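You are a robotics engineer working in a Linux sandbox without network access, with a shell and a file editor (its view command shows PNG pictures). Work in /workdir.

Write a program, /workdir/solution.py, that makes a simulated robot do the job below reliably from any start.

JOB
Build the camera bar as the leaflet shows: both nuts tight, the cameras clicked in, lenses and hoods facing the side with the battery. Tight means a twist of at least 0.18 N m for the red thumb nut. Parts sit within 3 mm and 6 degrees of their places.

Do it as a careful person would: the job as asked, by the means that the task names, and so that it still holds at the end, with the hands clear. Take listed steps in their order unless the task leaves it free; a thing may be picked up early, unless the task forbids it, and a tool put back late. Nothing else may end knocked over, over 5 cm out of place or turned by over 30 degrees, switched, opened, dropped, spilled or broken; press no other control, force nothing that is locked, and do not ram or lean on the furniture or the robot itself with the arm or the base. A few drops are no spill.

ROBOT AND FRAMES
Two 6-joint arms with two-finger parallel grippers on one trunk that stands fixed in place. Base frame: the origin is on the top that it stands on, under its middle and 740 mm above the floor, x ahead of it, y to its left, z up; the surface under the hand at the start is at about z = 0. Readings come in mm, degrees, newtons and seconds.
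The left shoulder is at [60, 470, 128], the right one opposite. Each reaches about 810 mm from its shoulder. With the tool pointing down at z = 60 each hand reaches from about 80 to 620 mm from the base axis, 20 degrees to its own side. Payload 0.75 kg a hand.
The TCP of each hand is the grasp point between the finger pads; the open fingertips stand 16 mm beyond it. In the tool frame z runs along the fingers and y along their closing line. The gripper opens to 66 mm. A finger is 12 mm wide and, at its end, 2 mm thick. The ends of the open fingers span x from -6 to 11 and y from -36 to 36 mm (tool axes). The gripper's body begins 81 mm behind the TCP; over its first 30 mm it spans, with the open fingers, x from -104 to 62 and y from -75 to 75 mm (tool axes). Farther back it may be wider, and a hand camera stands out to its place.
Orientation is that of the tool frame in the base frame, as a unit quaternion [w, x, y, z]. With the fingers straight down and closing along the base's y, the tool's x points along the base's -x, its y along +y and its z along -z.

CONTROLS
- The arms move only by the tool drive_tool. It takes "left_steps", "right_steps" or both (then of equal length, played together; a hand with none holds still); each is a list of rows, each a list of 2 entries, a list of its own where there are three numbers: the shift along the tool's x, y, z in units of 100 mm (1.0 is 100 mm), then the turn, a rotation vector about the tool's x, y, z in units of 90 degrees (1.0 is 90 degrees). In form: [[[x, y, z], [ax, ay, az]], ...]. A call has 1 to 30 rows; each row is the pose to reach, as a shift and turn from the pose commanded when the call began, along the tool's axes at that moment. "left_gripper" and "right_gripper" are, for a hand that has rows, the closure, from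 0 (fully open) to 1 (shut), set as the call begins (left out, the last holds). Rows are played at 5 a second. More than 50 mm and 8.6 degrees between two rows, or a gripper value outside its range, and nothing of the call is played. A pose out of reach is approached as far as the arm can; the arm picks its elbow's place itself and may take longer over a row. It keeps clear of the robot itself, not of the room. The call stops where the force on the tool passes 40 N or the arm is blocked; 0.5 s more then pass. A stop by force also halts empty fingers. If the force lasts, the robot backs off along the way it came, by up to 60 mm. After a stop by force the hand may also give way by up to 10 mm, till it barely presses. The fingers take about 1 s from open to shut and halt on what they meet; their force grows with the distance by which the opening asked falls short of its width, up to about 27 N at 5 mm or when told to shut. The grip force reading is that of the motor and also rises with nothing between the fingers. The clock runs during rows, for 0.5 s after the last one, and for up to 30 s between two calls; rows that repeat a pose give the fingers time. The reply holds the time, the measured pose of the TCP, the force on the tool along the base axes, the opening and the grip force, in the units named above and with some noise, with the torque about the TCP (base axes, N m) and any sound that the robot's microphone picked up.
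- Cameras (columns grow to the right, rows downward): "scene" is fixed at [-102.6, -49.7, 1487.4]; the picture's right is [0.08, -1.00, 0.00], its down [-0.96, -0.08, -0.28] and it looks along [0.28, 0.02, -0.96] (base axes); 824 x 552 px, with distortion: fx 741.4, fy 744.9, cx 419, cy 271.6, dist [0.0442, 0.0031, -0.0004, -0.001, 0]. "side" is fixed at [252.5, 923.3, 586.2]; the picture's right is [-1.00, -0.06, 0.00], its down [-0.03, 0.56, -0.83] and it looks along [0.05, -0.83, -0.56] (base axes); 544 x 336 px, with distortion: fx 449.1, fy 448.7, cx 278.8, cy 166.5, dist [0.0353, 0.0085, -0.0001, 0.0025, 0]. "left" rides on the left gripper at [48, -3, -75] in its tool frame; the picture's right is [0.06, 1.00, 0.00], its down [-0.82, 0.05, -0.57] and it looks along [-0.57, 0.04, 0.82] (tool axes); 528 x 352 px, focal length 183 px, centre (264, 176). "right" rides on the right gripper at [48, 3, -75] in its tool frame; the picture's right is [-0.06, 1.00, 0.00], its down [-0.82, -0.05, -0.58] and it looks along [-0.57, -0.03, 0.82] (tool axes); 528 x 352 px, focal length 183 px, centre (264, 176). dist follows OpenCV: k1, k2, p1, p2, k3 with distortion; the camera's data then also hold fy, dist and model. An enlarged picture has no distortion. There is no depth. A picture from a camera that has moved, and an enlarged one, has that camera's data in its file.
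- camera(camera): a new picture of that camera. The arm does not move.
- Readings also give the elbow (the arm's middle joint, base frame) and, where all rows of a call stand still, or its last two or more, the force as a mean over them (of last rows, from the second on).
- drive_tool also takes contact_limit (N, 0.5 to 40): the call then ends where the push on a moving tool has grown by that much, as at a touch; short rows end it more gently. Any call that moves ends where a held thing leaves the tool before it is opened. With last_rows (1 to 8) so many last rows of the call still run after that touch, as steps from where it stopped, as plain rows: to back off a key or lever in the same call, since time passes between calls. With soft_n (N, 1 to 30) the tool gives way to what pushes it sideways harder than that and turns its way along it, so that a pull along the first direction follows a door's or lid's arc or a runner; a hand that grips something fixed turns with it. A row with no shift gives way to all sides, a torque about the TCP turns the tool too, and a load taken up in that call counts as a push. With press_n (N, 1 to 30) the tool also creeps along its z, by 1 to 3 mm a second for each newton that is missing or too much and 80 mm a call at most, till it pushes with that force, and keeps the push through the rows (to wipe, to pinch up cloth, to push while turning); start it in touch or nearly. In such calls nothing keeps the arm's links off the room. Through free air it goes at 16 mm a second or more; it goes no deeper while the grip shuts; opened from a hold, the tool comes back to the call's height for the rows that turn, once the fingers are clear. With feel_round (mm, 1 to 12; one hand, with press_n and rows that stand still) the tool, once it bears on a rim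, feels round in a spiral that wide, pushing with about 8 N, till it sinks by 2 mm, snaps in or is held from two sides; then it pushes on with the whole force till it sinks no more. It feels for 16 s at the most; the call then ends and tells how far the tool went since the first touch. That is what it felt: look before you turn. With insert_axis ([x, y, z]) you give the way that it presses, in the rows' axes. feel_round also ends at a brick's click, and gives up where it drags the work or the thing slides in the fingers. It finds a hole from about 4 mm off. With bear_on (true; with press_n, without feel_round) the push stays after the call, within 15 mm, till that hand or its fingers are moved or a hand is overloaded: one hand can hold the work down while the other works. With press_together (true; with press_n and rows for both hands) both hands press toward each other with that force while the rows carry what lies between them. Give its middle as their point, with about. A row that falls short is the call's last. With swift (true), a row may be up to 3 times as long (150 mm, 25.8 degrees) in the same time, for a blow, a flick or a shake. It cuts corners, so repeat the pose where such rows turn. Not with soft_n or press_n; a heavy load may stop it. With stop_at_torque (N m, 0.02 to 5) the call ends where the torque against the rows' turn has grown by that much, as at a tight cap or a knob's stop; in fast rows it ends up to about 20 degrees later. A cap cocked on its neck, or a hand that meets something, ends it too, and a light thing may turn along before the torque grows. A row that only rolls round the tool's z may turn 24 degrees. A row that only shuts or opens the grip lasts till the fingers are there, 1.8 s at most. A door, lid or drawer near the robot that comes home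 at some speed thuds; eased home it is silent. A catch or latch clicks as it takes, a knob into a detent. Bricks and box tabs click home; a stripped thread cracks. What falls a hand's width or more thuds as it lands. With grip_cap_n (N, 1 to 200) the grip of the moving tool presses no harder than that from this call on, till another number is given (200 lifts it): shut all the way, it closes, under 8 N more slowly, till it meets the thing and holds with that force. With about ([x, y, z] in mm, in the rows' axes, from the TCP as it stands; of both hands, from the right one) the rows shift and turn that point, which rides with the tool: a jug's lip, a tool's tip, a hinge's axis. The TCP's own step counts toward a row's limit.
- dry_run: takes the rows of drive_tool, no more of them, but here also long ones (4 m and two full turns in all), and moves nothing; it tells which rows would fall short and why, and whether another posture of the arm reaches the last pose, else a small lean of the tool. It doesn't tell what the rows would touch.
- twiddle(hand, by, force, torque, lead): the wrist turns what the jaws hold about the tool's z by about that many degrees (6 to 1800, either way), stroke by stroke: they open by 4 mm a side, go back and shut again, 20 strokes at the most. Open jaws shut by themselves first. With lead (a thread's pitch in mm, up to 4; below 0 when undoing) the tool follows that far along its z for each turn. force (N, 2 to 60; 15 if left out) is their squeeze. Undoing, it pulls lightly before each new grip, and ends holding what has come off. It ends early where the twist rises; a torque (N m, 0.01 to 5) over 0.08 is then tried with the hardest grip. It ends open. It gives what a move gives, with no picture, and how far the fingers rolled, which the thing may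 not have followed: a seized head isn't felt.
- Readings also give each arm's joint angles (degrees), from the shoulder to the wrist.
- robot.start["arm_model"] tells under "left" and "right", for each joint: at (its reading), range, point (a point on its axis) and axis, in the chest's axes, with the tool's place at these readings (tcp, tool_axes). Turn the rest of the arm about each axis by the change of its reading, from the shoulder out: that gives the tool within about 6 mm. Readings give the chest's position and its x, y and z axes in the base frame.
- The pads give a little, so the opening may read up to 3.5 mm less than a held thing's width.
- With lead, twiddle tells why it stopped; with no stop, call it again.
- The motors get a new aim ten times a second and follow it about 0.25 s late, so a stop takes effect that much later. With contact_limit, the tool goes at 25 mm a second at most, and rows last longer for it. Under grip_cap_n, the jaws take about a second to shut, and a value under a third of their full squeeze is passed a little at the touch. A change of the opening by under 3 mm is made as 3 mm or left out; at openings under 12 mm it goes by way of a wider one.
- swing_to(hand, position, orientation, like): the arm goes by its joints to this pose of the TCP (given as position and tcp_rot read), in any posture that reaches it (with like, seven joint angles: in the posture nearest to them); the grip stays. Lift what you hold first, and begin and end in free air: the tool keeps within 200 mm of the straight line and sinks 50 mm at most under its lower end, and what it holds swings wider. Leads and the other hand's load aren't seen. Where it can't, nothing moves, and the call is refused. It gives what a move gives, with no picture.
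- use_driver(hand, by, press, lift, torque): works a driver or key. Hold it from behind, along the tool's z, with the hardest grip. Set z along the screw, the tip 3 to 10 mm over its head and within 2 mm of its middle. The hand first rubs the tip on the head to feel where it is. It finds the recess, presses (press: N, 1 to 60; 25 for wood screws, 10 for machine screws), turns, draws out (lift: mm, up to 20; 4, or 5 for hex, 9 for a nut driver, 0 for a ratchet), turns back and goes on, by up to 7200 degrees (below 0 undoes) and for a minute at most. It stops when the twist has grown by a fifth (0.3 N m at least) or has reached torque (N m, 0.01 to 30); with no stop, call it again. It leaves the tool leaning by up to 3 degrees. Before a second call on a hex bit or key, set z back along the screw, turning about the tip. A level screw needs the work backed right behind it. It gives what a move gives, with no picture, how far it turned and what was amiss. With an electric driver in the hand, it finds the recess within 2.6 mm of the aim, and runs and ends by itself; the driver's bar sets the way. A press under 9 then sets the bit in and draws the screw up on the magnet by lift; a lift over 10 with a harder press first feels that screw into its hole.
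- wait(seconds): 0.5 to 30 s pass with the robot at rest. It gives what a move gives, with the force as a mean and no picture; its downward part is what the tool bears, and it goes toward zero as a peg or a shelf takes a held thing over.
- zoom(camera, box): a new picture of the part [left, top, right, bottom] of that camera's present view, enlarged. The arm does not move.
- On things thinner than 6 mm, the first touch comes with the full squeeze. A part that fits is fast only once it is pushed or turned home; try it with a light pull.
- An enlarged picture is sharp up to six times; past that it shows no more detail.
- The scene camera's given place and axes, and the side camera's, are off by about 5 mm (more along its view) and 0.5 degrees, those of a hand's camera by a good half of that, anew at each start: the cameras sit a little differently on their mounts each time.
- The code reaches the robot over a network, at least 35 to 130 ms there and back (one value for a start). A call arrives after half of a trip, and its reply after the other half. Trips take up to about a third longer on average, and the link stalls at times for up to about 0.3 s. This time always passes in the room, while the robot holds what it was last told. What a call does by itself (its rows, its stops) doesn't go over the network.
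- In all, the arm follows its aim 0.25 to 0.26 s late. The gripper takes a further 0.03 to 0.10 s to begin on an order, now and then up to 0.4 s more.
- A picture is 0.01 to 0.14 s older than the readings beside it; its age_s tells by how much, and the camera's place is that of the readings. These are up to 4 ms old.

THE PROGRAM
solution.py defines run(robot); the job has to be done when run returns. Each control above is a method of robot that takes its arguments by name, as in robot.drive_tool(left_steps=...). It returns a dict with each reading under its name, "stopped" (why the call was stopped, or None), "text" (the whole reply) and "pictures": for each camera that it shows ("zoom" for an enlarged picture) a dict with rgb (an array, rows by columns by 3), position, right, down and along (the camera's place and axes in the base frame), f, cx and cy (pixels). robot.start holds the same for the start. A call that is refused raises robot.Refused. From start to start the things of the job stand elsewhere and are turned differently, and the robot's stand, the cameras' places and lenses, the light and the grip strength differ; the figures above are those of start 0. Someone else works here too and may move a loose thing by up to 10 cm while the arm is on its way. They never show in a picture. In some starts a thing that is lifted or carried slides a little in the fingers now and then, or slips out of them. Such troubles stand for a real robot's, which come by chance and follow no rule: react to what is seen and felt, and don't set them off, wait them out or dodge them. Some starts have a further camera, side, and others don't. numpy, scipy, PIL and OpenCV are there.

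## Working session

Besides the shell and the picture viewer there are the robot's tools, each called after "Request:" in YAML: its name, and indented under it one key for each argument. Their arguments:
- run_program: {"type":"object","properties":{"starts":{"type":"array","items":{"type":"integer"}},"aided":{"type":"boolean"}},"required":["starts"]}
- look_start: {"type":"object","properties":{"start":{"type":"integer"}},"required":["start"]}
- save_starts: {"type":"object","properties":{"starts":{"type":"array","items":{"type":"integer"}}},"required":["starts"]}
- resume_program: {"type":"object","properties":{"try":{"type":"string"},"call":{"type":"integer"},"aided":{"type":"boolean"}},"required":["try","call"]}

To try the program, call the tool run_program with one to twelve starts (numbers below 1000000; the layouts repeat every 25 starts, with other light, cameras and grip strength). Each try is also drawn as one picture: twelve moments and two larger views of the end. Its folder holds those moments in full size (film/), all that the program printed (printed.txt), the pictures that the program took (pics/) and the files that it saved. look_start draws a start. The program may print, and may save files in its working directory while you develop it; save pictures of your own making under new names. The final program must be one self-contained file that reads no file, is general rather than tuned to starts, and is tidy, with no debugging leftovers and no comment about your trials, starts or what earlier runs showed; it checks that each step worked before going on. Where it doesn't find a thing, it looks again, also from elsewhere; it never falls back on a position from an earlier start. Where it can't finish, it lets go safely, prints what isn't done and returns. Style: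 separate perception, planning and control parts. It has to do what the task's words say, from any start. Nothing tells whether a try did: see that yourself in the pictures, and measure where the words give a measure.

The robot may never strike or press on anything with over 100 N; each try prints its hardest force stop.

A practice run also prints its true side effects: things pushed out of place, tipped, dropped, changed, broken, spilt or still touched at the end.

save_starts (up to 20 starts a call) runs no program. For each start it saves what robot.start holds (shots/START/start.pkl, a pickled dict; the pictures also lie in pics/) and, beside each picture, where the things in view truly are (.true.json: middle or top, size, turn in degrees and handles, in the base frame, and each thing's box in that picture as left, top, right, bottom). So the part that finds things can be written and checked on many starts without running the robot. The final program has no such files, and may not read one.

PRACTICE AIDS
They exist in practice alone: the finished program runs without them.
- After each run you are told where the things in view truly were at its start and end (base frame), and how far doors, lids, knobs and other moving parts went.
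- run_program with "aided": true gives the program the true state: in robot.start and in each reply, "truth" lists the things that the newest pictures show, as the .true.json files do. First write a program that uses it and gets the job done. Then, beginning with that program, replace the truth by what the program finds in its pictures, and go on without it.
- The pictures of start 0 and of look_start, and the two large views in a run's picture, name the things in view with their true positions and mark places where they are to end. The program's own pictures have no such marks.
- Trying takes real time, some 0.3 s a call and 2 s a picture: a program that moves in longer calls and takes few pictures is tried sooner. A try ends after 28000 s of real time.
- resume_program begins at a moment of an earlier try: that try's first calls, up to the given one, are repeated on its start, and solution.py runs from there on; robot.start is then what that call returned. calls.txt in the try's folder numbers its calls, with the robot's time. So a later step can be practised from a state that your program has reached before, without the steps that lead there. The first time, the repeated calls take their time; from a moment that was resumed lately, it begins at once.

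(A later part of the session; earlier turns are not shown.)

View /workdir/pics/v.png

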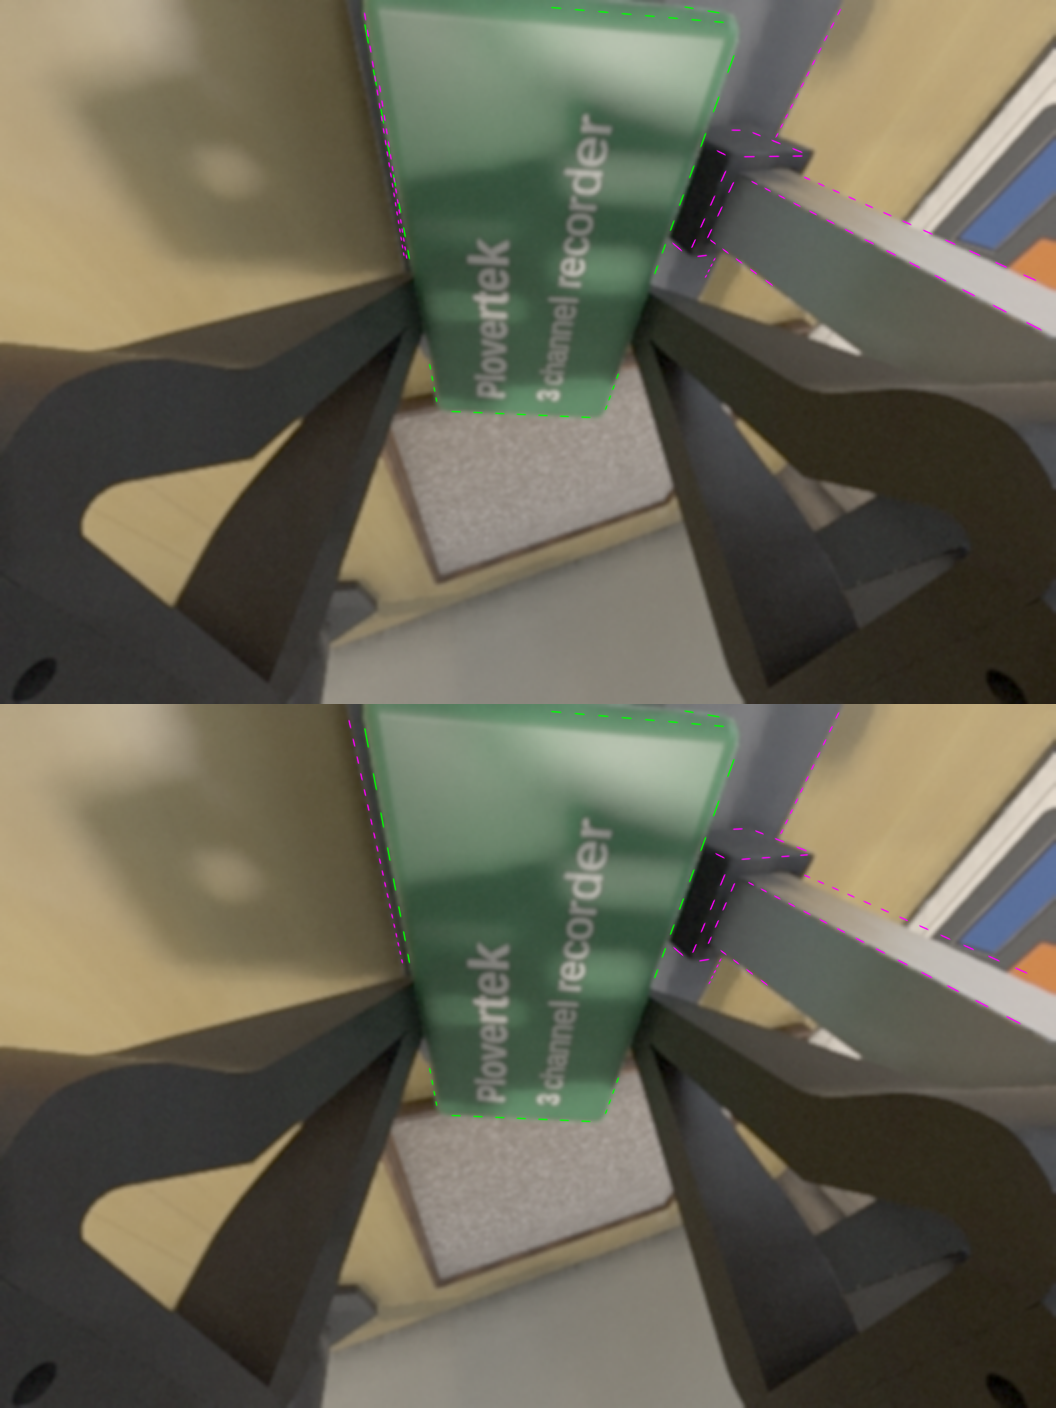

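```bash
cd /workdir; cat src/b_parts.py; grep -h "seat\|MISHAP\|checkpoint" runs/039_start35/log.txt | tail -22; for s in 2 4 8 25 33 37; do echo == $s; grep -A200 "checkpoint.*recorder" runs/039_start$s/log.txt | grep "seat\|MISHAP\|down "; done
```

```text
# ======================================================================================
# GEOMETRY: the parts, with z up as they are built in, x along the rail and -y to the front
# ======================================================================================

def foot_shape():
    shape = Shape().box((-125, -66, 0), (125, 66, 14), radius=1.6, corner=8.4)
    for x in STUD_X:
        shape.fence((x, RAIL_Y), (10.6, 10.6), (15.3, 15.3), 14, 40, 0.5, 1.7)
    shape.fence((-60, -30), (50.9, 14.9), (53.55, 17.55), 14, 28, 0.1, 1.0)
    return shape.fence((60, -28), (45.9, 25.9), (48.55, 28.55), 14, 24, 0.1, 1.0)


def stud_shape():
    return Shape().rod(0, 0, 2.95, 100, 125.3).ring(np.array([0, 0, 126.0]), 2.3, count=8)


def rail_shape():
    shape = Shape().box((-134, -18, 0), (134, 18, 12), corner=4)
    for x in PEG_X:
        shape.box((x - 6.9, -6.9, 12), (x + 6.9, 6.9, 21), radius=0.3)
    for x in STUD_X:
        shape.ring(np.array([x, 0, 12.0]), 3.4, inward=True, count=8).ring(np.array([x, 0, 0.0]), 3.4, -Z, True, count=8)
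    return shape


def nut_shape():
    shape = Shape().rod(0, 0, 12.9, 6, 14).rod(0, 0, 7.5, 0, 6, weight=0.5)
    shape.ring(15 * Z, 12.05, weight=0.6).ring(6 * Z, 12.85, -Z, weight=0.6).ring(0 * Z, 7.5, -Z, weight=0.5)
    return shape.ring(15 * Z, 3.2, inward=True, count=8, weight=2).ring(0 * Z, 3.2, -Z, True, count=8, weight=2)


def cradle_shape():
    shape = Shape().outline((-29.4, -17.4, 0), (29.4, 17.4, 20), radius=0.3, corner=2.2)
    for low, high in (((26.8, -16.8, 0), (28.8, 16.8, 20)), ((-28.8, 14.75, 0), (28.8, 16.8, 20)),
                      ((7.45, -16.8, 0), (28.8, 16.8, 11)), ((-28.8, 7.45, 0), (28.8, 16.8, 11))):
        shape.block(low, high).block(np.multiply(low, (-1, -1, 1)), np.multiply(high, (-1, -1, 1)))
    shape.outline((-26.8, -14.75, 11), (26.8, 14.75, 20), inward=True, sides=0)
    shape.outline((-7.45, -7.45, 0), (7.45, 7.45, 11), inward=True, sides=0, bottom=0)
    for side in (X, -X, Y, -Y):
        along = np.cross(Z, side)
        shape.edge(7.45 * (side - along), 7.45 * (side + along), -side, -Z)
    return shape


def camera_shape(lenses=True):
    shape = Shape().box((-26, -14, 0), (26, 14, 62), radius=4.5, bottom=1.0)
    for x, z, radius in LENSES if lenses else ():
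        shape.ring(np.array([x, -14.3, z]), radius - 1.0, -Y, inward=True, weight=1.5)
    return shape


def hood_shape():
    a, b, wall, roof = 29.4, 24.75, 2.5, 24.8
    shape = Shape().box((-a, -b, roof), (a, b, 27), bottom=0, sides=0).block((-a, b - wall, 0), (a, b, roof))
    shape.edge((wall - a, -b, roof), (a - wall, -b, roof), -Y, -Z).edge((-a, b, 0), (a, b, 0), Y, -Z)
    shape.edge((wall - a, b - wall, 0), (a - wall, b - wall, 0), -Y, -Z)
    for side in (-1, 1):
        outer, inner = side * a, side * (a - wall)
        shape.block((outer, -b, 0), (inner, b, roof))
        shape.edge((outer, -b, 0), (outer, b, 0), side * X, -Z).edge((inner, -b, 0), (inner, b - wall, 0), -side * X, -Z)
        shape.edge((outer, -b, 0), (outer, -b, 27), side * X, -Y).edge((outer, b, 0), (outer, b, 27), side * X, Y)
        shape.edge((inner, -b, 0), (inner, -b, roof), -side * X, -Y)
    return shape


def tray_shape():
    shape = Shape().block((-138, -143, 0), (138, 143, TRAY_FLOOR - 1))
    return shape.fence((0, 0), (136, 141), (140, 145), TRAY_FLOOR, 14, radius=1.5, corner=6)


def leaflet_shape():
    lean = shift(z=6) @ turn(1, 30.5)
    shape = Shape().solid(apply(lean, list(itertools.product((0, 3), (-210, 210), (0, 297)))))
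    for a, b, out in (((0, -210, 0), (0, 210, 0), -Z), ((0, -210, 297), (0, 210, 297), Z),
                      ((0, -210, 0), (0, -210, 297), -Y), ((0, 210, 0), (0, 210, 297), Y)):
        shape.edge(apply(lean, a), apply(lean, b), -lean[:3, 0], lean[:3, :3] @ out)
    return shape.block((20, -210, 0), (190, 210, 4))


def leaflet_boxes():
    sheet = Boxes.between(((-2, -214, 0), (30, 214, 299))).at(shift(z=6) @ turn(1, 30.5))
    return Boxes.join(sheet, Boxes.between(((40, -214, 0), (195, 214, 60)), ((100, -150, 0), (195, 150, 170))))


def finger_shape(opening):
    """Both fingers in the tool's frame, a little larger than they are, for what they hide."""
    shape = Shape()
    outline = [(-6.5, 17.5, -1.2, 3.5), (10, 17.5, -1.2, 3.5), (-22, -25, 2, 23), (22, -25, 2, 23),
               (-32, -50, 4, 29), (31, -48, 4, 29), (-24, -72, 4, 29), (24, -72, 4, 29)]
    for side in (-1, 1):
        shape.solid([(x, side * (opening / 2 + y), z) for x, z, *faces in outline for y in faces])
    return shape


def gripper_boxes(opening):
    """The fingers, the bar that carries them, the motor, the cameras and the wrist in the tool's frame."""
    fingers = [((x0, side * (opening / 2 + inner), z0), (x1, side * (opening / 2 + outer), z1)) for side in (-1, 1)
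               for x0, x1, inner, outer, z0, z1 in (
                   (-6, 9.5, 0, 4.5, 11, 16), (-8, 11, 0.5, 7, 6, 11), (-10, 12, 1, 10, 0, 6), (-14, 15, 1.5, 15, -10, 0),
                   (-18, 18, 2.5, 20, -20, -10), (-24, 24, 3.5, 26.5, -35, -20), (-30, 30, 5, 27, -62, -35),
                   (-22, 21, 5, 27, -71, -62))]
    return Boxes.between(*fingers, ((-22, -76, -96), (20, 76, -71)), ((-30, -54, -116), (26, 54, -80)),
                         ((-40, -38, -133), (28, 38, -85)), ((-113, -24, -141), (-38, 24, -94)),
                         ((20, -10, -92), (63, 10, -70)), ((-32, -32, -225), (32, 32, -133)))


RAIL_Y, STUD_X, PEG_X, TRAY_FLOOR = 36.0, (-56.0, 56.0), (-110.0, 0.0, 110.0), 4.0
LENSES = ((-7.0, 36.0, 10.0), (13.0, 44.0, 5.5), (13.0, 30.0, 5.5))
HALF_TURN = [np.eye(4), turn(2, 180)]
QUARTER_TURNS = [turn(2, angle) for angle in (0, 90, 180, 270)]
LYING = {"up": np.eye(4), "front": turn(0, 90), "back": turn(0, -90), "over": turn(0, 180),
         "left": turn(1, -90), "right": turn(1, 90)}

# Redness, blueness, their spread, and by how much a thing of the colour is at least lighter than what is round it.
COLOURS = {"grey": (0.0, 0.0, 0.13, -9), "dark": (0.0, 0.02, 0.13, -9), "white": (0.0, 0.0, 0.11, 0.35),
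           "metal": (0.0, 0.03, 0.11, 0.3), "cork": (0.1, -0.17, 0.13, -9), "orange": (0.52, -0.68, 0.24, -9),
           "red": (0.75, -0.1, 0.36, -9), "blue": (-0.52, 0.6, 0.36, -9), "green": (-0.48, -0.22, 0.27, -9)}
# The ranges of redness, blueness and lightness against what is round it that a colour has in a hand's close view.
ANY, GREYISH = (-9, 9), ((-0.2, 0.27), (-0.35, 0.25))
CLOSE_COLOURS = {"dark": (*GREYISH, (-9, 0.3)), "white": (*GREYISH, (0, 9)), "metal": (*GREYISH, (0.05, 9)),
                 "orange": ((0.3, 9), (-9, -0.35), ANY), "red": ((0.33, 9), (-0.55, 9), ANY),
                 "green": ((-9, -0.05), (-9, 0), ANY), "blue": ((-9, 0.1), (-0.15, 9), ANY)}


class Kind:
    """A kind of thing: its looks, the turns that leave it the same, how it can lie and the room it takes.

    rests names the ways to lie, the usual ones first; spans are its boxes' corners, if one box is too coarse.
    lookalikes are the turns that only its spots tell apart: (point, normal) pairs where it lacks its colour.
    """

    def __init__(self, name, shape, colour, count, symmetries, rests=("up",), spans=None, lookalikes=(), spots=(), usual=1):
        self.name, self.shape, self.colour, self.count, self.symmetries = name, shape, colour, count, symmetries
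        self.spots, self.usual = np.array(spots, float).reshape(-1, 2, 3), usual
        edges = shape.edges
        reach = edges[:, 12:13] * (1 - np.abs(unit(edges[:, 3:6] - edges[:, :3])))
        ends = np.vstack([edges[:, k:k + 3] + side * reach for k in (0, 3) for side in (-1, 1)] + [shape.points])
        self.low, self.high = ends.min(axis=0), ends.max(axis=0)
        self.middle, self.size = (self.low + self.high) / 2, self.high - self.low
        self.boxes = spans if isinstance(spans, Boxes) else Boxes.between(*(spans or [(self.low, self.high)]))
        self.rests = {name: shift(z=self.height(LYING[name]) / 2) @ LYING[name] @ shift(*-self.middle) for name in rests}
        self.lookalikes = [np.eye(4)] + [shift(*self.middle) @ turn(axis, 180) @ shift(*-self.middle) for axis in lookalikes]

    def height(self, pose):
        return np.abs(pose[2, :3]) @ self.size

    def resting(self, rest, x, y, z, yaw):
        """The pose of the thing lying on the level z with its middle over (x, y)."""
        return shift(x, y, z) @ turn(2, yaw) @ self.rests[rest]

    def levelled(self, pose, z):
        """The nearest pose at which the thing lies flat on the level z."""
        up = np.eye(3)[np.abs(pose[2, :3]).argmax()]
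        up = pose[:3, :3] @ up * np.sign(pose[2, :3] @ up)
        flat = frame(cv2.Rodrigues(unit(np.cross(up, Z)) * np.radians(tilt_between(up, Z)))[0] @ pose[:3, :3], 0.0)
        return shift(*apply(pose, self.middle)[:2], z + self.height(flat) / 2) @ flat @ shift(*-self.middle)

    def alike(self, pose, other):
        """Of the poses that look like this one, the nearest to the other."""
        return max((pose @ s for s in self.symmetries), key=lambda p: np.trace(p[:3, :3].T @ other[:3, :3]))


FOOT = Kind("foot", foot_shape(), "grey", 1, [np.eye(4)], spans=[
    ((-125, -66, 0), (125, 66, 14)), ((-113.6, -47.6, 14), (-6.4, -12.4, 28)), ((11.4, -56.6, 14), (108.6, 0.6, 24)),
    *(((x - 15.3, RAIL_Y - 15.3, 14), (x + 15.3, RAIL_Y + 15.3, 40)) for x in STUD_X)])
TRAY = Kind("tray", tray_shape(), "cork", 2, HALF_TURN, spans=[
    ((-140, -145, 0), (140, 145, TRAY_FLOOR)), *(((136 * s, -145, 0), (140 * s, 145, 15)) for s in (-1, 1)),
    *(((-140, 141 * s, 0), (140, 145 * s, 15)) for s in (-1, 1))])
LEAFLET = Kind("leaflet", leaflet_shape(), "paper", 1, [np.eye(4)], spans=leaflet_boxes())
HOLDER = Kind("holder", Shape().fence((0, 0), (11, 11), (15, 15), 0, 24), "cork", 2, QUARTER_TURNS)
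UPRIGHT = Kind("upright", stud_shape().box((-10, -10, 0), (10, 10, 100), radius=0.3), "metal", 2, QUARTER_TURNS,
               ["up", "front"], [((-10, -10, 0), (10, 10, 100)), ((-3, -3, 100), (3, 3, 126))])
RAIL = Kind("rail", rail_shape(), "dark", 1, HALF_TURN, ["up", "front", "over"],
            [((-134, -18, 0), (134, 18, 12)), *(((x - 7, -7, 12), (x + 7, 7, 21)) for x in PEG_X)])
NUT = Kind("nut", nut_shape(), "red", 2, [turn(2, angle) for angle in range(0, 360, 15)], ["up", "over", "front"],
           Boxes.join(*(Boxes.between(((-12.6, -5.3, 0), (12.6, 5.3, 15))).at(turn(2, a)) for a in (0, 45, 90, 135))))
CRADLE = Kind("cradle", cradle_shape(), "dark", 3, HALF_TURN, ["up", "over", "front", "left"])
CAMERA = Kind("camera", camera_shape(False), "white", 3, [np.eye(4)], ["front", "up", "left"], lookalikes=(0, 1, 2),
              spots=[((x, -14, z), -Y) for x, z, _ in LENSES], usual=3)
HOOD = Kind("hood", hood_shape(), "orange", 3, [np.eye(4)], ["up", "over", "back", "front", "left", "right"],
            lookalikes=(2,), spots=[((x, -24.75, 8), -Y) for x in (-12, 0, 12)])
BATTERY = Kind("battery", Shape().box((-50, -14, 0), (50, 14, 64), radius=4.8), "blue", 1, [np.eye(4)],
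               ["up", "front", "back", "left"], lookalikes=(2,), spots=[((x, 14, 40), Y) for x in (-25, 0, 25)])
RECORDER = Kind("recorder", Shape().box((-45, -25, 0), (45, 25, 28), radius=2.5), "green", 1, HALF_TURN,
                ["up", "front"])
# What tells the ends of a kind apart, and the length of the body that is much the same both ways round.
ENDS = {UPRIGHT: (stud_shape(), 100.0), NUT: (Shape().ring(0 * Z, 7.5, -Z), 15.0)}
PARTS = [RAIL, HOOD, BATTERY, RECORDER, NUT, CRADLE, CAMERA, UPRIGHT]


class Step:
    """One step of the leaflet: a kind of part, its place in the foot's frame and the steps whose parts carry it.

    depth is how far it goes down from where it first meets them, and proud how far it stays up till it is screwed
    or clicked home. entry is its pose in the place's frame when it is let go, and snug how far it is drawn to the
    front, against a wall, on its way down. lean is how far the hand may be from upright, and gate how far in front
    of the place it comes down and leaves again. thing is the part once it sits there, and fast tells that it is home.
    """

    def __init__(self, kind, place, depth, carriers=(), proud=0.0, entry=np.eye(4), snug=0.0, lean=50.0, gate=0.0):
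        self.kind, self.place, self.depth, self.carriers = kind, place, depth, list(carriers)
        self.proud, self.entry, self.snug, self.lean, self.gate = proud, entry, snug, lean, gate
        self.thing, self.fast = None, False


def leaflet_steps():
    """The steps in their order. The finished bar is in the hand's way for the last two, which go in tipped forward."""
    uprights = [Step(UPRIGHT, shift(x, RAIL_Y, 14), 26) for x in STUD_X]
    rail = Step(RAIL, shift(0, RAIL_Y, 114), 26, uprights)
    nuts = [Step(NUT, shift(x, RAIL_Y, 126), 14, [upright], proud=6, lean=16) for x, upright in zip(STUD_X, uprights)]
    cradles = [Step(CRADLE, shift(x, RAIL_Y, 126), 9, [rail]) for x in PEG_X]
    cameras = [Step(CAMERA, cradle.place @ shift(z=11), 9, [cradle], proud=2) for cradle in cradles]
    hoods = [Step(HOOD, camera.place @ shift(0, -7.6, 37.2), 25, [camera], snug=1) for camera in cameras]
    recorder = Step(RECORDER, shift(60, -28, 14), 10, entry=shift(y=-21.5) @ turn(0, 19) @ shift(y=25))
    battery = Step(BATTERY, shift(-60, -30, 14), 10, entry=shift(0, -11.5, 4) @ turn(0, 14) @ shift(y=14),
                   snug=2.5, lean=62, gate=30)
    return [*uprights, rail, *nuts, *cradles, *cameras, *hoods, recorder, battery]
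 858 == checkpoint over hood sim 1661 s, real 1965 s, cpu 149 s
 870   seat 0.82 141.68 [1.16 -0.37 -2.17 0.87 0.58 0.07]
 870 == checkpoint recorder sim 1675 s, real 1988 s, cpu 152 s
 884 == checkpoint over recorder sim 1707 s, real 2016 s, cpu 154 s
 914   seat 0.81 80.47 [-0.69 3.32 5.56 12.76 0.7 -0.75]
 914 MISHAP the recorder does not sit right 
 929 == checkpoint recorder sim 1763 s, real 2122 s, cpu 162 s
 929 MISHAP no recorder can be taken as things lie 
 941 == checkpoint recorder sim 1763 s, real 2133 s, cpu 165 s
 941 MISHAP no recorder can be taken as things lie 
 953 == checkpoint recorder sim 1763 s, real 2145 s, cpu 168 s
 953 MISHAP no recorder can be taken as things lie 
 965 == checkpoint recorder sim 1763 s, real 2157 s, cpu 170 s
 965 MISHAP no recorder can be taken as things lie 
 977 == checkpoint recorder sim 1763 s, real 2170 s, cpu 173 s
 977 MISHAP no recorder can be taken as things lie 
 989 == checkpoint recorder sim 1763 s, real 2182 s, cpu 176 s
 989 MISHAP no recorder can be taken as things lie 
1001 == checkpoint recorder sim 1763 s, real 2195 s, cpu 178 s
1001 MISHAP no recorder can be taken as things lie 
1013 == checkpoint recorder sim 1763 s, real 2209 s, cpu 181 s
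1013 MISHAP no recorder can be taken as things lie 
== 2
1212   down [-1.38 -1.03 0.83 -0.67 -0.34 -0.12] [4.7 -14.8 1.5]
1217   seat 0.75 67.57 [0.27 0.62 -0.1 -1.23 -0.05 -0.13]
1258   down [-1.82 -1.78 -0.77 0.03 -0.3 0.31] [0.7 -2.5 3.7]
1265   seat 0.80 63.75 [-0.59 -1.07 1.47 0.06 0.38 -0.07]
== 4
 986 MISHAP the recorder does not go in 
1031   down [-0.63 0.56 0.84 0.02 0.16 0.08] [-1.3 4.6 17.1]
1036   seat 0.80 60.14 [-0.48 0.65 -0.56 1.19 1.15 -0.32]
1070   down [-0.99 1.56 2.7 -0.64 0.04 -0.55] [6.5 -11.1 -2.6]
1077   seat 0.84 62.61 [0.25 -1.57 1.94 0.1 0.55 0.33]
== 8
 963   down [0.23 -0.31 0.01 -0.63 -0.28 0.09] [1.3 0.9 14.2]
 968   seat 0.84 65.64 [-0.47 1.2 1.2 -0.38 1.14 -0.42]
1031   down [-0.1 1.18 0.58 -0.4 0.17 0.04] [-2.8 -0.1 -6.3]
1038   seat 0.82 62.09 [-0.48 -1.24 1.72 0.03 0.33 0.19]
== 25
 921   down [-0.21 -0.85 -0.4 -0.19 -0.11 -0.27] [0.7 0.5 11.5]
 926   seat 0.82 52.73 [-0.93 -0.8 0.42 1.04 0.59 0.57]
1004   down [7.24 -0.06 6.47 1.09 -4.46 -0.66] [-2.5 -0.1 7.9]
1009   down [6.68 -1.16 5.41 1 -5.82 -1] [-2.5 -1.3 -4.7]
1009 MISHAP the battery does not go down 
1097   down [0.01 -1.17 -0.16 0.71 -0.03 0.15] [1.1 4.1 1.3]
1104   seat 0.84 63.95 [0.2 -1.03 1.65 -0.2 0.49 0.2]
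== 33
1054   down [-0.35 -0.1 -0.16 -0.26 0.24 0.37] [1.7 -0.7 13.2]
1059   seat 0.79 50.70 [0.14 0.92 0.82 -0.74 -0.35 -0.02]
1122   down [-0.44 1.49 2.11 -0.34 -0.18 0.11] [6.4 -9.5 -3.5]
1131   seat 0.84 62.79 [0.55 -0.91 1.38 0.21 0.28 -0]
== 37
1353   down [-0.94 0.07 -0.2 0.15 -0.51 -0.1] [-1.4 -3.6 15.1]
1358   seat 0.79 52.65 [0.97 1.28 0.89 -0.52 -0.71 0.49]
1396   down [-0.94 -1.22 -0.48 1.69 -0.39 0.55] [3.1 -1.9 1.8]
1403   seat 0.83 53.92 [-0.58 -1.13 1.12 -0.3 0.47 0.26]
```

```bash
cd /workdir; cat src/k_arm.py src/l_eyes.py; grep -n -A14 "^1101 ==" runs/039_start9/log.txt | cut -c1-260
```

```text
# ======================================================================================
# CONTROL: the robot and its arms
# ======================================================================================

class Link:
    """Calls the robot, keeps its latest readings and counts the clicks that it hears."""

    def __init__(self, robot):
        self.robot, self.reading, self.clicks = robot, robot.start, 0

    def call(self, control, **arguments):
        try:
            reply = getattr(self.robot, control)(**arguments)
        except self.robot.Refused as refusal:
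            raise Mishap(f"{control} was refused ({refusal})") from refusal
        if "left_position" in reply:
            self.reading = reply
        self.clicks += any(sound in reply["text"].partition("heard:")[2] for sound in ("snap", "click"))
        note_call(control, arguments, reply)  # DEV
        return reply


class Arm:
    """Moves one arm to true poses, allowing for its joints' offsets, their sag and their friction."""

    OPEN = 66.0
    # By how much each joint's aim leads it while it moves down (first row) and up (second row) its scale.
    LAG = np.array([[-0.16, -2.55, -0.75, -0.12, -0.27, -0.2], [0.12, -0.17, 0.05, 0.15, 0.2, 0.14]])
    STILL = np.array([0.015, 0.05, 0.03, 0.05, 0.05, 0.1])

    def __init__(self, hand, link, calibration):
        self.hand, self.link, self.calibration = hand, link, calibration
        self.nominal, self.kinematics = calibration.nominal[hand], calibration.kinematics[hand]
        self.mount = inverse(self.read_pose) @ View(link.reading["pictures"][hand]).read
        self.aim, self.lag, self.synced = self.read_pose, self.LAG.copy(), False
        self.thing, self.grasp = None, None

    def value(self, name):
        return self.link.reading[f"{self.hand}_{name}"]

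    @property
    def read_joints(self):
        return self.nominal.joints(self.link.reading)

    @property
    def read_pose(self):
        return self.nominal.forward(self.read_joints)

    @property
    def joints(self):
        return self.read_joints + self.calibration.offsets(self.hand)

    @property
    def pose(self):
        return self.kinematics.forward(self.joints)

    @property
    def force(self):
        return np.array(self.value("wrist_force"))

    @property
    def opening(self):
        return self.grasp.width if self.thing else self.value("width")

    @property
    def holds(self):
        return self.value("width") > self.grasp.width - 5

    @property
    def in_hand(self):
        """The boxes that ride on the tool."""
        boxes = gripper_boxes(self.opening)
        return Boxes.join(boxes, self.thing.kind.boxes.at(inverse(self.grasp.pose))) if self.thing else boxes

    @property
    def body(self):
        return Boxes.join(self.kinematics.body(self.joints, self.in_hand), self.kinematics.base())

    def play(self, poses, opening=None, **options):
        """Commands these poses, as they would be read, one to a row; tells why it stopped, if it did."""
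        if opening is not None:
            options[self.hand + "_gripper"] = float(np.clip(1 - opening / self.OPEN, 0, 1))
        for first in range(0, len(poses), 30):
            batch = poses[first:first + 30]
            steps = [inverse(self.aim) @ pose for pose in batch]
            rows = [[(step[:3, 3] / 100).tolist(), (rotation_vector(step) / 90).tolist()] for step in steps]
            reply = self.link.call("drive_tool", **{self.hand + "_steps": rows}, **options)
            self.aim = batch[-1]
            if reply["stopped"] or "out of reach" in reply["text"]:
                self.aim, self.synced = self.read_pose if reply["stopped"] else self.resting_aim, False
                return reply["stopped"] or "a pose is out of reach"
        return None

    def rows(self, aims, pace):
        """Poses through the aims for the joints, at most pace mm apart, with a gentle start and end."""
        fine = np.vstack([np.linspace(a, b, 20, endpoint=False) for a, b in zip(aims, aims[1:])] + [aims[-1]])
        poses = self.nominal.forward(fine)
        shifts = np.linalg.norm(np.diff(poses[:, :3, 3], axis=0), axis=1)
        turns = np.degrees(Rotation.from_matrix(poses[1:, :3, :3] @ poses[:-1, :3, :3].transpose(0, 2, 1)).magnitude())
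        swings = np.abs(np.diff(fine, axis=0)).max(axis=1)
        efforts = np.max([shifts / pace, turns / min(7.5, pace / 4), swings / 10.0], axis=0)
        length = np.r_[0, np.cumsum(efforts + 1e-9)]
        count = int(np.ceil(length[-1]))
        strides = np.minimum(1, 0.4 * np.minimum(np.arange(count + 2) + 1, np.arange(count + 2)[::-1] + 1))
        marks = np.cumsum(strides) / strides.sum() * length[-1] if count > 1 else length[-1:]
        return list(self.nominal.forward(np.column_stack([np.interp(marks, length, column) for column in fine.T])))

    def follow(self, stretches, pace=40.0, opening=None, free=True, **options):
        """Goes through runs of true joint angles, slowing between the runs; each joint's aim leads by its lag."""
        offsets, rows = self.calibration.offsets(self.hand), []
        here, aim = self.read_joints, self.nominal.solve(self.aim)
        for stretch in stretches:
            aims, before = [aim], here
            for there in np.atleast_2d(stretch) - offsets:
                lag, moving = np.where(there > here, self.lag[1], self.lag[0]), np.abs(there - here) > self.STILL
                aims += [np.where(moving, here + lag, aim), np.where(moving, there + lag, aim)]
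                before, here, aim = here, np.where(moving, there, here), aims[-1]
            rows += self.rows(aims, pace)
        stopped = self.play(rows + rows[-1:] * 2, opening, **options)
        if free and not stopped and self.synced:
            self.learn_lag(here - before)
        return stopped

    def learn_lag(self, move):
        """Notes how far behind its aim each joint has come to rest after its last move."""
        lag = self.nominal.solve(self.aim) - self.read_joints
        note_lag(self.read_joints, move, lag)  # DEV
        for k in np.flatnonzero(np.abs(move) > self.STILL):
            way = int(move[k] > 0)
            learnt = self.lag[way, k] + 0.25 * (lag[k] - self.lag[way, k])
            self.lag[way, k] = np.clip(learnt, self.LAG[way, k] - 0.6, self.LAG[way, k] + 0.6)

    def line(self, *targets, pace=14.0, **options):
        """Goes straight from one true pose to the next."""
        stretches = []
        for start, target in zip((self.pose,) + targets, targets):
            twist = twist_between(start, target)
            count = int(max(np.linalg.norm(twist[:3]) / 15, np.linalg.norm(twist[3:]) / 5)) + 1
            stretches.append(self.kinematics.solve(np.array([nudged(start, twist * (k + 1) / count) for k in range(count)])))
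        return self.follow(stretches, pace, **options)

    def settle(self, target, point, within=0.6, slack=2.5, tries=6):
        """Corrects the hand till a point of it is right over where the target has it, up to slack mm off in height.

        Small misses are left to the waist and the wrist, which have far less friction than shoulder and elbow.
        """
        light, weights = [0, 3, 4, 5], np.array([1.0, 1.0, 0.1, 0.3, 0.3, 1.5])
        for _ in range(tries):
            here, goal = self.pose @ shift(*point), self.joints
            miss = twist_between(here, target @ shift(*point))
            log("   settle", miss)  # DEV
            if abs(miss[2]) > slack or np.hypot(*miss[3:5]) > 1.3:
                goal = self.kinematics.solve(target)
            elif np.hypot(*miss[:2]) > within or abs(miss[5]) > within:
                jacobian = self.kinematics.jacobian(goal, point)[:, light] * weights[:, None]
                goal[light] += np.linalg.solve(jacobian.T @ jacobian + 0.02 * np.eye(4), jacobian.T @ (miss * weights))
            else:
                return
            if self.follow([goal], 14.0):
                raise Mishap("the hand met something")

    def grip(self, opening, force=200.0):
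        """Opens or shuts the fingers where they are, with no more than that force, and tells their opening."""
        self.play([self.aim] * 4, opening, grip_cap_n=force)
        return self.value("width")

    @property
    def resting_aim(self):
        """The aim that just bears the arm's weight where it is, so that its joints do not creep."""
        return self.nominal.forward(self.read_joints + self.lag.mean(axis=0))

    def rest(self):
        self.play([self.resting_aim])

    def sync(self):
        """Gives the arm an aim that is exactly known, at which it rests where it is."""
        if self.synced:
            return
        self.aim = aim = self.resting_aim
        quaternion = np.roll(Rotation.from_matrix(aim[:3, :3]).as_quat(), 1)
        posture = np.insert(self.nominal.solve(aim) * self.nominal.senses, 2, 0.0)
        with contextlib.suppress(Mishap):
            reply = self.link.call("swing_to", hand=self.hand, position=aim[:3, 3].tolist(),
                                   orientation=quaternion.tolist(), like=posture.tolist())
            self.aim, self.synced = self.read_pose if reply["stopped"] else aim, not reply["stopped"]

    def unstretch(self):
        """Bends an arm that is all but straight, dipping the hand a little; a rising one folds the elbow the wrong way."""
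        bend = 30 - self.read_joints[2]
        if bend > 11:
            self.sync()
            self.follow([self.joints + bend * np.array([0, -0.36, 1, 0, -0.8, 0])], 5.0, free=False)

    def press(self, *forces):
        """Pushes straight down with one force after the other, till something clicks, and eases off again."""
        clicks, down = self.link.clicks, (self.pose[:3, :3].T @ -Z).tolist()
        for force in forces:
            if self.play([self.aim] * 8, press_n=force, insert_axis=down):
                return
            log("  pressed", force, self.pose[:3, 3], self.force)  # DEV
            if self.link.clicks > clicks:
                break
        self.play([self.aim] * 8, press_n=1, insert_axis=down)
        log("  eased", self.pose[:3, 3], self.force)  # DEV
        self.synced = False
        self.sync()
        log("  synced", self.synced, self.pose[:3, 3], self.force)  # DEV


# ======================================================================================
# CONTROL: the cameras, and the arms' ways through the room
# ======================================================================================

class Eyes:
    """Takes pictures, and notes on each where its camera truly is and which of the robot's parts it shows."""

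    MAST_FOOT = Boxes.between(((-50, -50, 0), (50, 50, 30))).shape()

    def __init__(self, link, calibration, arms):
        self.link, self.calibration, self.arms = link, calibration, arms
        self.lenses = {camera: View(link.reading["pictures"][camera]) for camera in HANDS + ("scene",)}

    def _noted(self, view, camera):
        view.camera = camera
        if camera in HANDS:
            arm = self.arms[camera]
            view.joints = arm.nominal.solve(view.read @ inverse(arm.mount))
            view.tool = arm.kinematics.forward(view.joints + self.calibration.offsets(camera))
            view.blockers = [(finger_shape(arm.opening), view.tool)]
        else:
            bodies = [boxes for arm in self.arms.values() for boxes in
                      (arm.kinematics.body(arm.joints, gripper_boxes(arm.opening)), arm.kinematics.base())]
            view.blockers = [(Boxes.join(*bodies).shape(), np.eye(4)), (self.MAST_FOOT, np.eye(4))]
        view.pose = self.calibration.camera(view)
        return view

    def outlook(self, camera):
        """A camera's present view, without a new picture."""
        view = copy.copy(self.lenses[camera])
        if camera in HANDS:
            view.read = self.arms[camera].read_pose @ self.arms[camera].mount
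        return self._noted(view, camera)

    def wide(self, camera):
        return self._noted(View(self.link.call("camera", camera=camera)["pictures"][camera]), camera)

    def _zoom(self, camera, corner, size):
        return self.link.call("zoom", camera=camera, box=[int(round(v)) for v in (*corner, *corner + size)])["pictures"]["zoom"]

    def close(self, camera, points, margin=12.0):
        """An enlarged view of some points and so many mm round them; finer than the shapes are known is of no use."""
        view = self.outlook(camera)
        pixels, depth = view.project(np.atleast_2d(points))
        pixels, per_mm = np.clip(pixels, 0, view.size), view.focal[0] / max(np.median(depth), 30.0)
        low, high = pixels.min(axis=0) - margin * per_mm, pixels.max(axis=0) + margin * per_mm
        size = view.size * min(max(((high - low) / view.size).max(), 0.2 * per_mm, 1 / 6), 0.9)
        return self._noted(View(self._zoom(camera, np.clip((low + high - size) / 2, 0, view.size - size), size)), camera)

    def table(self):
        """The scene camera's view of the whole table, joined from enlarged pictures."""
        view = self.outlook("scene")
        pixels, depth = view.project(table_grid(20).reshape(-1, 3))
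        pixels = pixels[view.inside(pixels)]
        zoom = np.clip(np.median(depth) / view.focal[0] / 0.7, 1.5, 4)
        size, low, high = view.size / zoom, pixels.min(axis=0), pixels.max(axis=0)
        counts = np.ceil((high - low - size) / (size - 100 / zoom)).astype(int) + 1
        corners = itertools.product(*(np.linspace(a, b, n) for a, b, n in zip(low, np.maximum(high - size, low), counts)))
        tiles = [self._zoom("scene", np.array(corner), size) for corner in corners
                 if (np.abs(pixels - corner - size / 2) < 0.45 * size).all(axis=1).any()]
        return self._noted(View(joined(tiles)), "scene")


class Mover:
    """Takes an arm through free air, with the other one drawn up out of its way."""

    PARKED = {"left": np.array([-8.0, -5, 35, 0, 30, 0]), "right": np.array([8.0, -5, 35, 0, 30, 0])}

    def __init__(self, world, arms):
        self.world, self.arms = world, arms
        self.margins, self.trails = dict.fromkeys(HANDS, 25.0), dict.fromkeys(HANDS, ())

    def other(self, arm):
        return self.arms[HANDS[1 - HANDS.index(arm.hand)]]

    def nearest_first(self, point):
        return sorted(self.arms.values(), key=lambda arm: np.linalg.norm(arm.pose[:3, 3] - point))

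    def parked_bodies(self):
        """For each hand, the room that the other arm takes while it is parked."""
        others = {hand: self.other(arm) for hand, arm in self.arms.items()}
        return {hand: Boxes.join(arm.kinematics.body(self.PARKED[arm.hand], gripper_boxes(arm.OPEN)), arm.kinematics.base())
                for hand, arm in others.items()}

    def router(self, arm, opening=None):
        in_hand = arm.in_hand if opening is None else gripper_boxes(opening)
        obstacles = Boxes.join(self.world.obstacles(arm.thing), self.other(arm).body)
        return Router(arm.kinematics, in_hand.grown(self.margins[arm.hand]), obstacles)

    def travel(self, arm, joints, opening=None):
        """Goes to the joint angles; False if no way is found."""
        arm.synced = False
        arm.unstretch()
        way = self.router(arm, opening).route(arm.joints, joints, self.trails[arm.hand])
        log("  travel", arm.hand, joints.round(), None if way is None else len(way))  # DEV
        if way is None:
            return False
        self.trails[arm.hand] = (*self.trails[arm.hand], *way[:-1])[-12:]
        arm.sync()
        stopped = arm.follow(way[1:], opening=opening)
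        if arm.thing:
            arm.thing.pose = arm.pose @ inverse(arm.grasp.pose)
        if stopped:
            raise Mishap(f"the {arm.hand} arm was stopped on its way ({stopped})")
        if np.abs(arm.joints - joints).max() > 8:
            raise Mishap(f"the {arm.hand} arm has not arrived")
        return True

    def park(self, arm):
        if np.abs(arm.joints - self.PARKED[arm.hand]).max() > 9 and not self.travel(arm, self.PARKED[arm.hand]):
            raise Mishap(f"the {arm.hand} arm finds no way out")

    def go(self, arm, joints, opening=None):
        self.park(self.other(arm))
        return self.travel(arm, joints, opening)

    def go_near(self, arm, choices, costs=0.0):
        """Goes to the nearest of some rows of joint angles that can be reached; tells its index, or None."""
        for index in np.argsort(Router.stride(choices, arm.joints) + costs)[:5]:
            if self.go(arm, choices[index]):
                return index
        return None
1159:1101 == checkpoint hood sim 2062 s, real 2582 s, cpu 217 s
1160-1101   plan hood [223.64 -523.34 14.55] right cost 13.3 last tilt 5/5 end [138 7 174] w 49.5
1161-1101   travel right [-9 -35 144 -5 70 -107] 2
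1162-1104   inspect hood 0.86 103.54 [-0.04 0.23 0.97 0.27 0.06 -0.04]
1163-1104    neighbour tray 0.75 57.87 [1.2 -4.77 0.04 0.11 -0.13 -0.69]
1164-1104   plan hood [223.62 -523.17 14.47] right cost 13.3 last tilt 4/5 end [138 7 174] w 49.5
1165-1107   inspect hood 0.79 132.75 [0.02 -0.02 0.92 -0.17 0.1 0.04]
1166-1107    neighbour tray 0.74 61.26 [0.31 2.91 -0.36 -0.34 -0.02 -0.12]
1167-1108 MISHAP the right hand was stopped (a pose is out of reach) 
1168-1110   travel right [8 -5 35 0 30 0] 3
1169-1123   review build 0.81 [-0.47 0.67 0.57 0.08 0.31 -0.05]
1170-1123   review built hood 1.07
1171-1123   review built hood 1.10
1172-1123   review recorder 0.96
1173-1123   review battery 0.99
```

```bash
cd /workdir; grep -n -i "body\|out of reach" runs/039_start9/replies.txt | cut -c1-400 | head -8; grep -il "robot's body\|meet the robot" runs/*/replies.txt | wc -l; sed -n '/class Kinematics/,$p' src/a_geometry.py; grep -n "plan hood" runs/039_start9/log.txt | head -30 | cut -c1-150
```

```text
302:    time: 308.4 | left_position: [416.3, 418.5, 793.7] | left_tcp_rot: [0.865, 0.028, 0.494, -0.076] | left_wrist_force: [0.1, 1.0, 0.6] | left_ft_torque: [-0.04, 0.02, 0.04] | left_width: 66.0 | left_finger_force: 0.0 | left_joint angles: [8.2, -3.7, 0.0, 33.4, 0.1, 29.8, 1.7] | left_elbow: [98.9, 463.8, 431.0] | right_position: [220.5, -524.3, 61.2] | right_tcp_rot: [0.048, 0.784, -0.617, 0.
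2216:    time: 2075.3 | left_position: [389.1, 423.3, 806.7] | left_tcp_rot: [0.875, 0.027, 0.477, -0.079] | left_wrist_force: [-0.8, 0.0, 0.6] | left_ft_torque: [0.02, 0.02, -0.01] | left_width: 36.1 | left_finger_force: 0.0 | left_joint angles: [7.8, -6.5, 0.0, 34.3, 0.9, 29.4, 1.3] | left_elbow: [84.8, 466.9, 433.0] | right_position: [219.8, -524.4, 62.4] | right_tcp_rot: [0.05, 0.785, -0.616, 
2260:    time: 2100.1 | left_position: [389.1, 423.3, 806.7] | left_tcp_rot: [0.875, 0.027, 0.477, -0.079] | left_wrist_force: [0.4, 0.2, -0.1] | left_ft_torque: [0.0, -0.01, 0.02] | left_width: 36.1 | left_finger_force: 0.0 | left_joint angles: [7.8, -6.5, 0.0, 34.3, 0.9, 29.4, 1.3] | left_elbow: [84.8, 466.9, 433.0] | right_position: [220.2, -525.0, 61.9] | right_tcp_rot: [0.05, 0.785, -0.616, 0
2304:    time: 2124.7 | left_position: [389.1, 423.3, 806.7] | left_tcp_rot: [0.875, 0.027, 0.477, -0.079] | left_wrist_force: [0.1, 0.6, -0.7] | left_ft_torque: [0.0, 0.01, 0.04] | left_width: 36.1 | left_finger_force: 0.0 | left_joint angles: [7.8, -6.5, 0.0, 34.3, 0.9, 29.4, 1.3] | left_elbow: [84.8, 466.9, 433.0] | right_position: [220.6, -525.3, 61.6] | right_tcp_rot: [0.049, 0.784, -0.618, 0
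2348:    time: 2147.6 | left_position: [389.1, 423.3, 806.7] | left_tcp_rot: [0.875, 0.027, 0.477, -0.079] | left_wrist_force: [-0.2, -0.1, -0.1] | left_ft_torque: [-0.01, 0.01, -0.01] | left_width: 36.1 | left_finger_force: 0.0 | left_joint angles: [7.8, -6.5, 0.0, 34.3, 0.9, 29.4, 1.3] | left_elbow: [84.8, 466.9, 433.0] | right_position: [219.6, -520.6, 68.1] | right_tcp_rot: [0.076, 0.782, -0.6
2392:    time: 2170.6 | left_position: [389.1, 423.3, 806.7] | left_tcp_rot: [0.875, 0.027, 0.477, -0.079] | left_wrist_force: [0.8, -0.1, 0.3] | left_ft_torque: [-0.02, 0.02, -0.02] | left_width: 36.1 | left_finger_force: 0.0 | left_joint angles: [7.8, -6.5, 0.0, 34.3, 0.9, 29.4, 1.3] | left_elbow: [84.8, 466.9, 433.0] | right_position: [219.5, -526.1, 62.8] | right_tcp_rot: [0.049, 0.785, -0.616
2436:    time: 2193.9 | left_position: [389.1, 423.3, 806.7] | left_tcp_rot: [0.875, 0.027, 0.477, -0.079] | left_wrist_force: [-0.7, -1.2, -0.7] | left_ft_torque: [0.01, 0.01, 0.0] | left_width: 36.1 | left_finger_force: 0.1 | left_joint angles: [7.8, -6.5, 0.0, 34.3, 0.9, 29.4, 1.3] | left_elbow: [84.8, 466.9, 433.0] | right_position: [219.1, -527.6, 59.3] | right_tcp_rot: [0.023, 0.786, -0.618,
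2480:    time: 2217.7 | left_position: [389.1, 423.3, 806.7] | left_tcp_rot: [0.875, 0.027, 0.477, -0.079] | left_wrist_force: [-0.6, 0.0, -0.5] | left_ft_torque: [0.0, 0.01, 0.0] | left_width: 36.1 | left_finger_force: 0.0 | left_joint angles: [7.8, -6.5, 0.0, 34.3, 0.9, 29.4, 1.3] | left_elbow: [84.8, 466.9, 433.0] | right_position: [223.2, -514.3, 68.7] | right_tcp_rot: [0.097, 0.776, -0.611, 0
3
class Kinematics:
    """One arm: waist, shoulder, elbow, forearm roll, wrist pitch and tool roll."""

    UPPER_ARM, FOREARM, HAND = np.array([59.55, 0.0, 300.0]), 300.0, 199.7
    LINK_TO_TOOL = np.array([[0.0, 0.0, 1.0], [0.0, 1.0, 0.0], [-1.0, 0.0, 0.0]])
    LOW = np.array([-150.0, -60.0, 22.0, -110.0, 8.0, -166.0])
    HIGH = np.array([150.0, 66.0, 160.0, 110.0, 119.0, 166.0])
    UPPER_BOXES = Boxes.between(((-35, -58, 70), (35, 58, 260)), ((-35, -58, 260), (90, 58, 335)))
    FORE_BOXES = Boxes.between(((-35, -58, -35), (110, 58, 35)), ((110, -42, -42), (335, 42, 42)))
    BASE_BOXES = Boxes.join(*(Boxes.between(((-104, -43, 0), (104, 43, 24)), ((-66, -28, 0), (66, 28, 165)))
                              .at(turn(2, angle)) for angle in (0, 45, 90, 135)))

    def __init__(self, hand, start):
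        model = start["arm_model"][hand]
        self.hand = hand
        self.shoulder = shift(*np.array(start["chest position"]).round() + model["point"][1])
        sense = np.sign(model["axis"][0][2])
        self.senses = np.array([sense, 1, 1, sense, 1, sense])

    def joints(self, reading):
        """The joint angles that agree best with the rounded readings of the joints and of the tool's pose."""
        rounded = np.array(reading[self.hand + "_joint angles"])[[0, 1, 3, 4, 5, 6]] * self.senses
        spin = Rotation.from_quat(np.roll(reading[self.hand + "_tcp_rot"], -1)).as_matrix()
        miss = twist_between(self.forward(rounded), frame(spin, reading[self.hand + "_position"]))
        jacobian, noise = self.jacobian(rounded), np.diag([0.09] * 3 + [0.04] * 3) / 0.03
        return rounded + jacobian.T @ np.linalg.solve(jacobian @ jacobian.T + noise ** 2, miss)

    def jacobian(self, q, point=(0, 0, 0)):
        """The twist at a point of the tool for a degree of each joint."""
        here, *moved = self.forward(q + 0.01 * np.eye(7, 6, -1)) @ shift(*point)
        return np.array([twist_between(here, pose) for pose in moved]).T / 0.01

    @staticmethod
    def _spin(axis, degrees):
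        c, s = np.cos(np.radians(degrees)), np.sin(np.radians(degrees))
        i, j = (axis + 1) % 3, (axis + 2) % 3
        matrix = np.zeros(np.shape(degrees) + (3, 3))
        matrix[..., axis, axis] = 1
        matrix[..., i, i], matrix[..., i, j], matrix[..., j, i], matrix[..., j, j] = c, -s, s, c
        return matrix

    def links(self, q):
        """The poses of the upper arm, the forearm and the tool, for any array of joint angles."""
        q = np.asarray(q, float)
        upper = self.shoulder[:3, :3] @ self._spin(2, q[..., 0]) @ self._spin(1, q[..., 1])
        fore = upper @ self._spin(1, q[..., 2] - 90)
        tool = fore @ self._spin(0, q[..., 3]) @ self._spin(1, q[..., 4]) @ self._spin(0, q[..., 5]) @ self.LINK_TO_TOOL
        elbow = self.shoulder[:3, 3] + upper @ self.UPPER_ARM
        tcp = elbow + fore[..., 0] * self.FOREARM + tool[..., 2] * self.HAND
        return frame(upper, self.shoulder[:3, 3]), frame(fore, elbow), frame(tool, tcp)

    def forward(self, q):
        return self.links(q)[2]

    def body(self, q, in_hand):
        """The boxes of the arm, with those that ride on the tool."""
        upper, fore, tool = self.links(q)
        return Boxes.join(self.UPPER_BOXES.at(upper), self.FORE_BOXES.at(fore), in_hand.at(tool))

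    def base(self):
        return self.BASE_BOXES.at(shift(*self.shoulder[:2, 3]))

    def solve(self, tool):
        """The joint angles for any array of tool poses; a pose beyond reach gives a stretched elbow."""
        tool = inverse(self.shoulder) @ tool
        wrist = tool[..., :3, 3] - tool[..., :3, 2] * self.HAND
        upper, fore = np.linalg.norm(self.UPPER_ARM), self.FOREARM
        crook = np.degrees(np.arctan2(self.UPPER_ARM[0], self.UPPER_ARM[2]))
        span = np.clip(np.linalg.norm(wrist, axis=-1), 20.0, upper + fore - 1e-6)
        rise = np.degrees(np.arctan2(wrist[..., 2], np.hypot(wrist[..., 0], wrist[..., 1])))
        waist = np.degrees(np.arctan2(wrist[..., 1], wrist[..., 0]))
        shoulder = 90 - rise - crook - np.degrees(np.arccos((upper ** 2 + span ** 2 - fore ** 2) / (2 * upper * span)))
        elbow = 180 + crook - np.degrees(np.arccos((upper ** 2 + fore ** 2 - span ** 2) / (2 * upper * fore)))
        forearm = self._spin(2, waist) @ self._spin(1, shoulder + elbow - 90)
        m = np.swapaxes(forearm, -1, -2) @ tool[..., :3, :3] @ self.LINK_TO_TOOL.T
        hand = np.degrees([np.arctan2(m[..., 1, 0], -m[..., 2, 0]), np.arccos(np.clip(m[..., 0, 0], -1, 1)),
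                           np.arctan2(m[..., 0, 1], m[..., 0, 2])])
        return np.stack([waist, shoulder, elbow, *hand], axis=-1)

    def room(self, q):
        """How many degrees are left to a joint's limit, or till the wrist is over the waist; not below zero in use."""
        upper, fore = np.radians(q[..., 1]), np.radians(q[..., 1] + q[..., 2])
        out = self.UPPER_ARM[0] * np.cos(upper) + self.UPPER_ARM[2] * np.sin(upper) + self.FOREARM * np.sin(fore)
        return np.minimum(np.minimum(q - self.LOW, self.HIGH - q).min(axis=-1), (out - 70) / 4)

133: 144   plan hood [223.57 -525.23 13.5] right cost 16.6 relay tilt 5/4 end [290 -300 4] w 49.5
137: 147   plan hood [223.55 -523.11 13.98] right cost 16.8 relay tilt 4/4 end [290 -300 4] w 49.5
1023: 986   plan hood [350.98 -352.9 17.46] right cost 1.7 last tilt 22/20 end [355 38 175] w 58.8
1024: 986   plan hood [112.54 -290.68 13.59] right cost 1.7 last tilt 22/20 end [355 38 175] w 58.8
1025: 986   plan hood [223.64 -523.34 14.55] right cost 18.0 relay tilt 5/4 end [270 -240 4] w 49.5
1029: 990   plan hood [350.77 -352.91 18.14] right cost 1.8 last tilt 21/20 end [355 38 175] w 58.8
1039:1002   plan hood [402.95 -95.1 182.84] right cost 5.1 relay tilt -/20 end [330 -260 4] w 58.8
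1045:1012   plan hood [332.52 -260.77 17.89] right cost 1.7 last tilt 21/20 end [355 38 175] w 58.8
1049:1015   plan hood [332.41 -260.88 18.11] right cost 1.7 last tilt 21/20 end [355 38 175] w 58.8
1118:1068   plan hood [112.54 -290.68 13.59] right cost 1.0 last tilt 15/15 end [247 21 174] w 58.8
1119:1068   plan hood [223.64 -523.34 14.55] right cost 16.6 relay tilt 5/4 end [350 -340 4] w 49.5
1123:1072   plan hood [112.97 -290.39 14.08] right cost 1.1 last tilt 15/15 end [247 21 174] w 58.8
1133:1084   plan hood [414.12 -83.19 169.38] right cost 0.5 last tilt -/14 end [247 21 174] w 58.8
1160:1101   plan hood [223.64 -523.34 14.55] right cost 13.3 last tilt 5/5 end [138 7 174] w 49.5
1164:1104   plan hood [223.62 -523.17 14.47] right cost 13.3 last tilt 4/5 end [138 7 174] w 49.5
1176:1123   plan hood [223.65 -523.14 14.42] right cost 14.5 last tilt 5/5 end [139 8 175] w 49.5
1180:1126   plan hood [223.73 -523.32 14.4] right cost 14.5 last tilt 4/5 end [139 8 175] w 49.5
1192:1145   plan hood [223.78 -523.32 14.46] right cost 15.7 last tilt 5/5 end [139 8 175] w 49.5
1196:1148   plan hood [223.81 -523.26 14.62] right cost 15.7 last tilt 4/5 end [139 8 175] w 49.5
1208:1167   plan hood [223.71 -523.18 14.32] right cost 16.9 last tilt 10/10 end [139 8 175] w 49.5
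1212:1170   plan hood [223.51 -522.99 14.48] right cost 16.9 last tilt 9/10 end [139 8 175] w 49.5
1224:1189   plan hood [223.65 -523.03 14.36] right cost 17.8 last tilt 4/5 end [139 8 175] w 49.5
1228:1192   plan hood [223.72 -522.9 13.83] right cost 17.8 last tilt 4/5 end [139 8 175] w 49.5
1240:1211   plan hood [223.64 -523.43 14.32] right cost 18.8 last tilt 0/0 end [139 8 175] w 49.5
1244:1214   plan hood [223.58 -523.26 14.4] right cost 18.7 last tilt 0/0 end [139 8 175] w 49.5
1256:1233   plan hood [223.92 -523.23 14.28] right cost 19.4 last tilt 15/15 end [139 8 175] w 49.5
1260:1236   plan hood [223.55 -523.05 14.52] right cost 19.4 last tilt 15/15 end [139 8 175] w 49.5
1272:1255   plan hood [223.62 -523.05 14.6] right cost 20.6 last tilt 14/15 end [139 8 175] w 49.5
1276:1258   plan hood [223.9 -523.15 14.63] right cost 20.6 last tilt 15/15 end [139 8 175] w 49.5
1288:1277   plan hood [223.67 -523.33 14.44] right cost 21.6 last tilt 4/5 end [139 8 175] w 49.5
```

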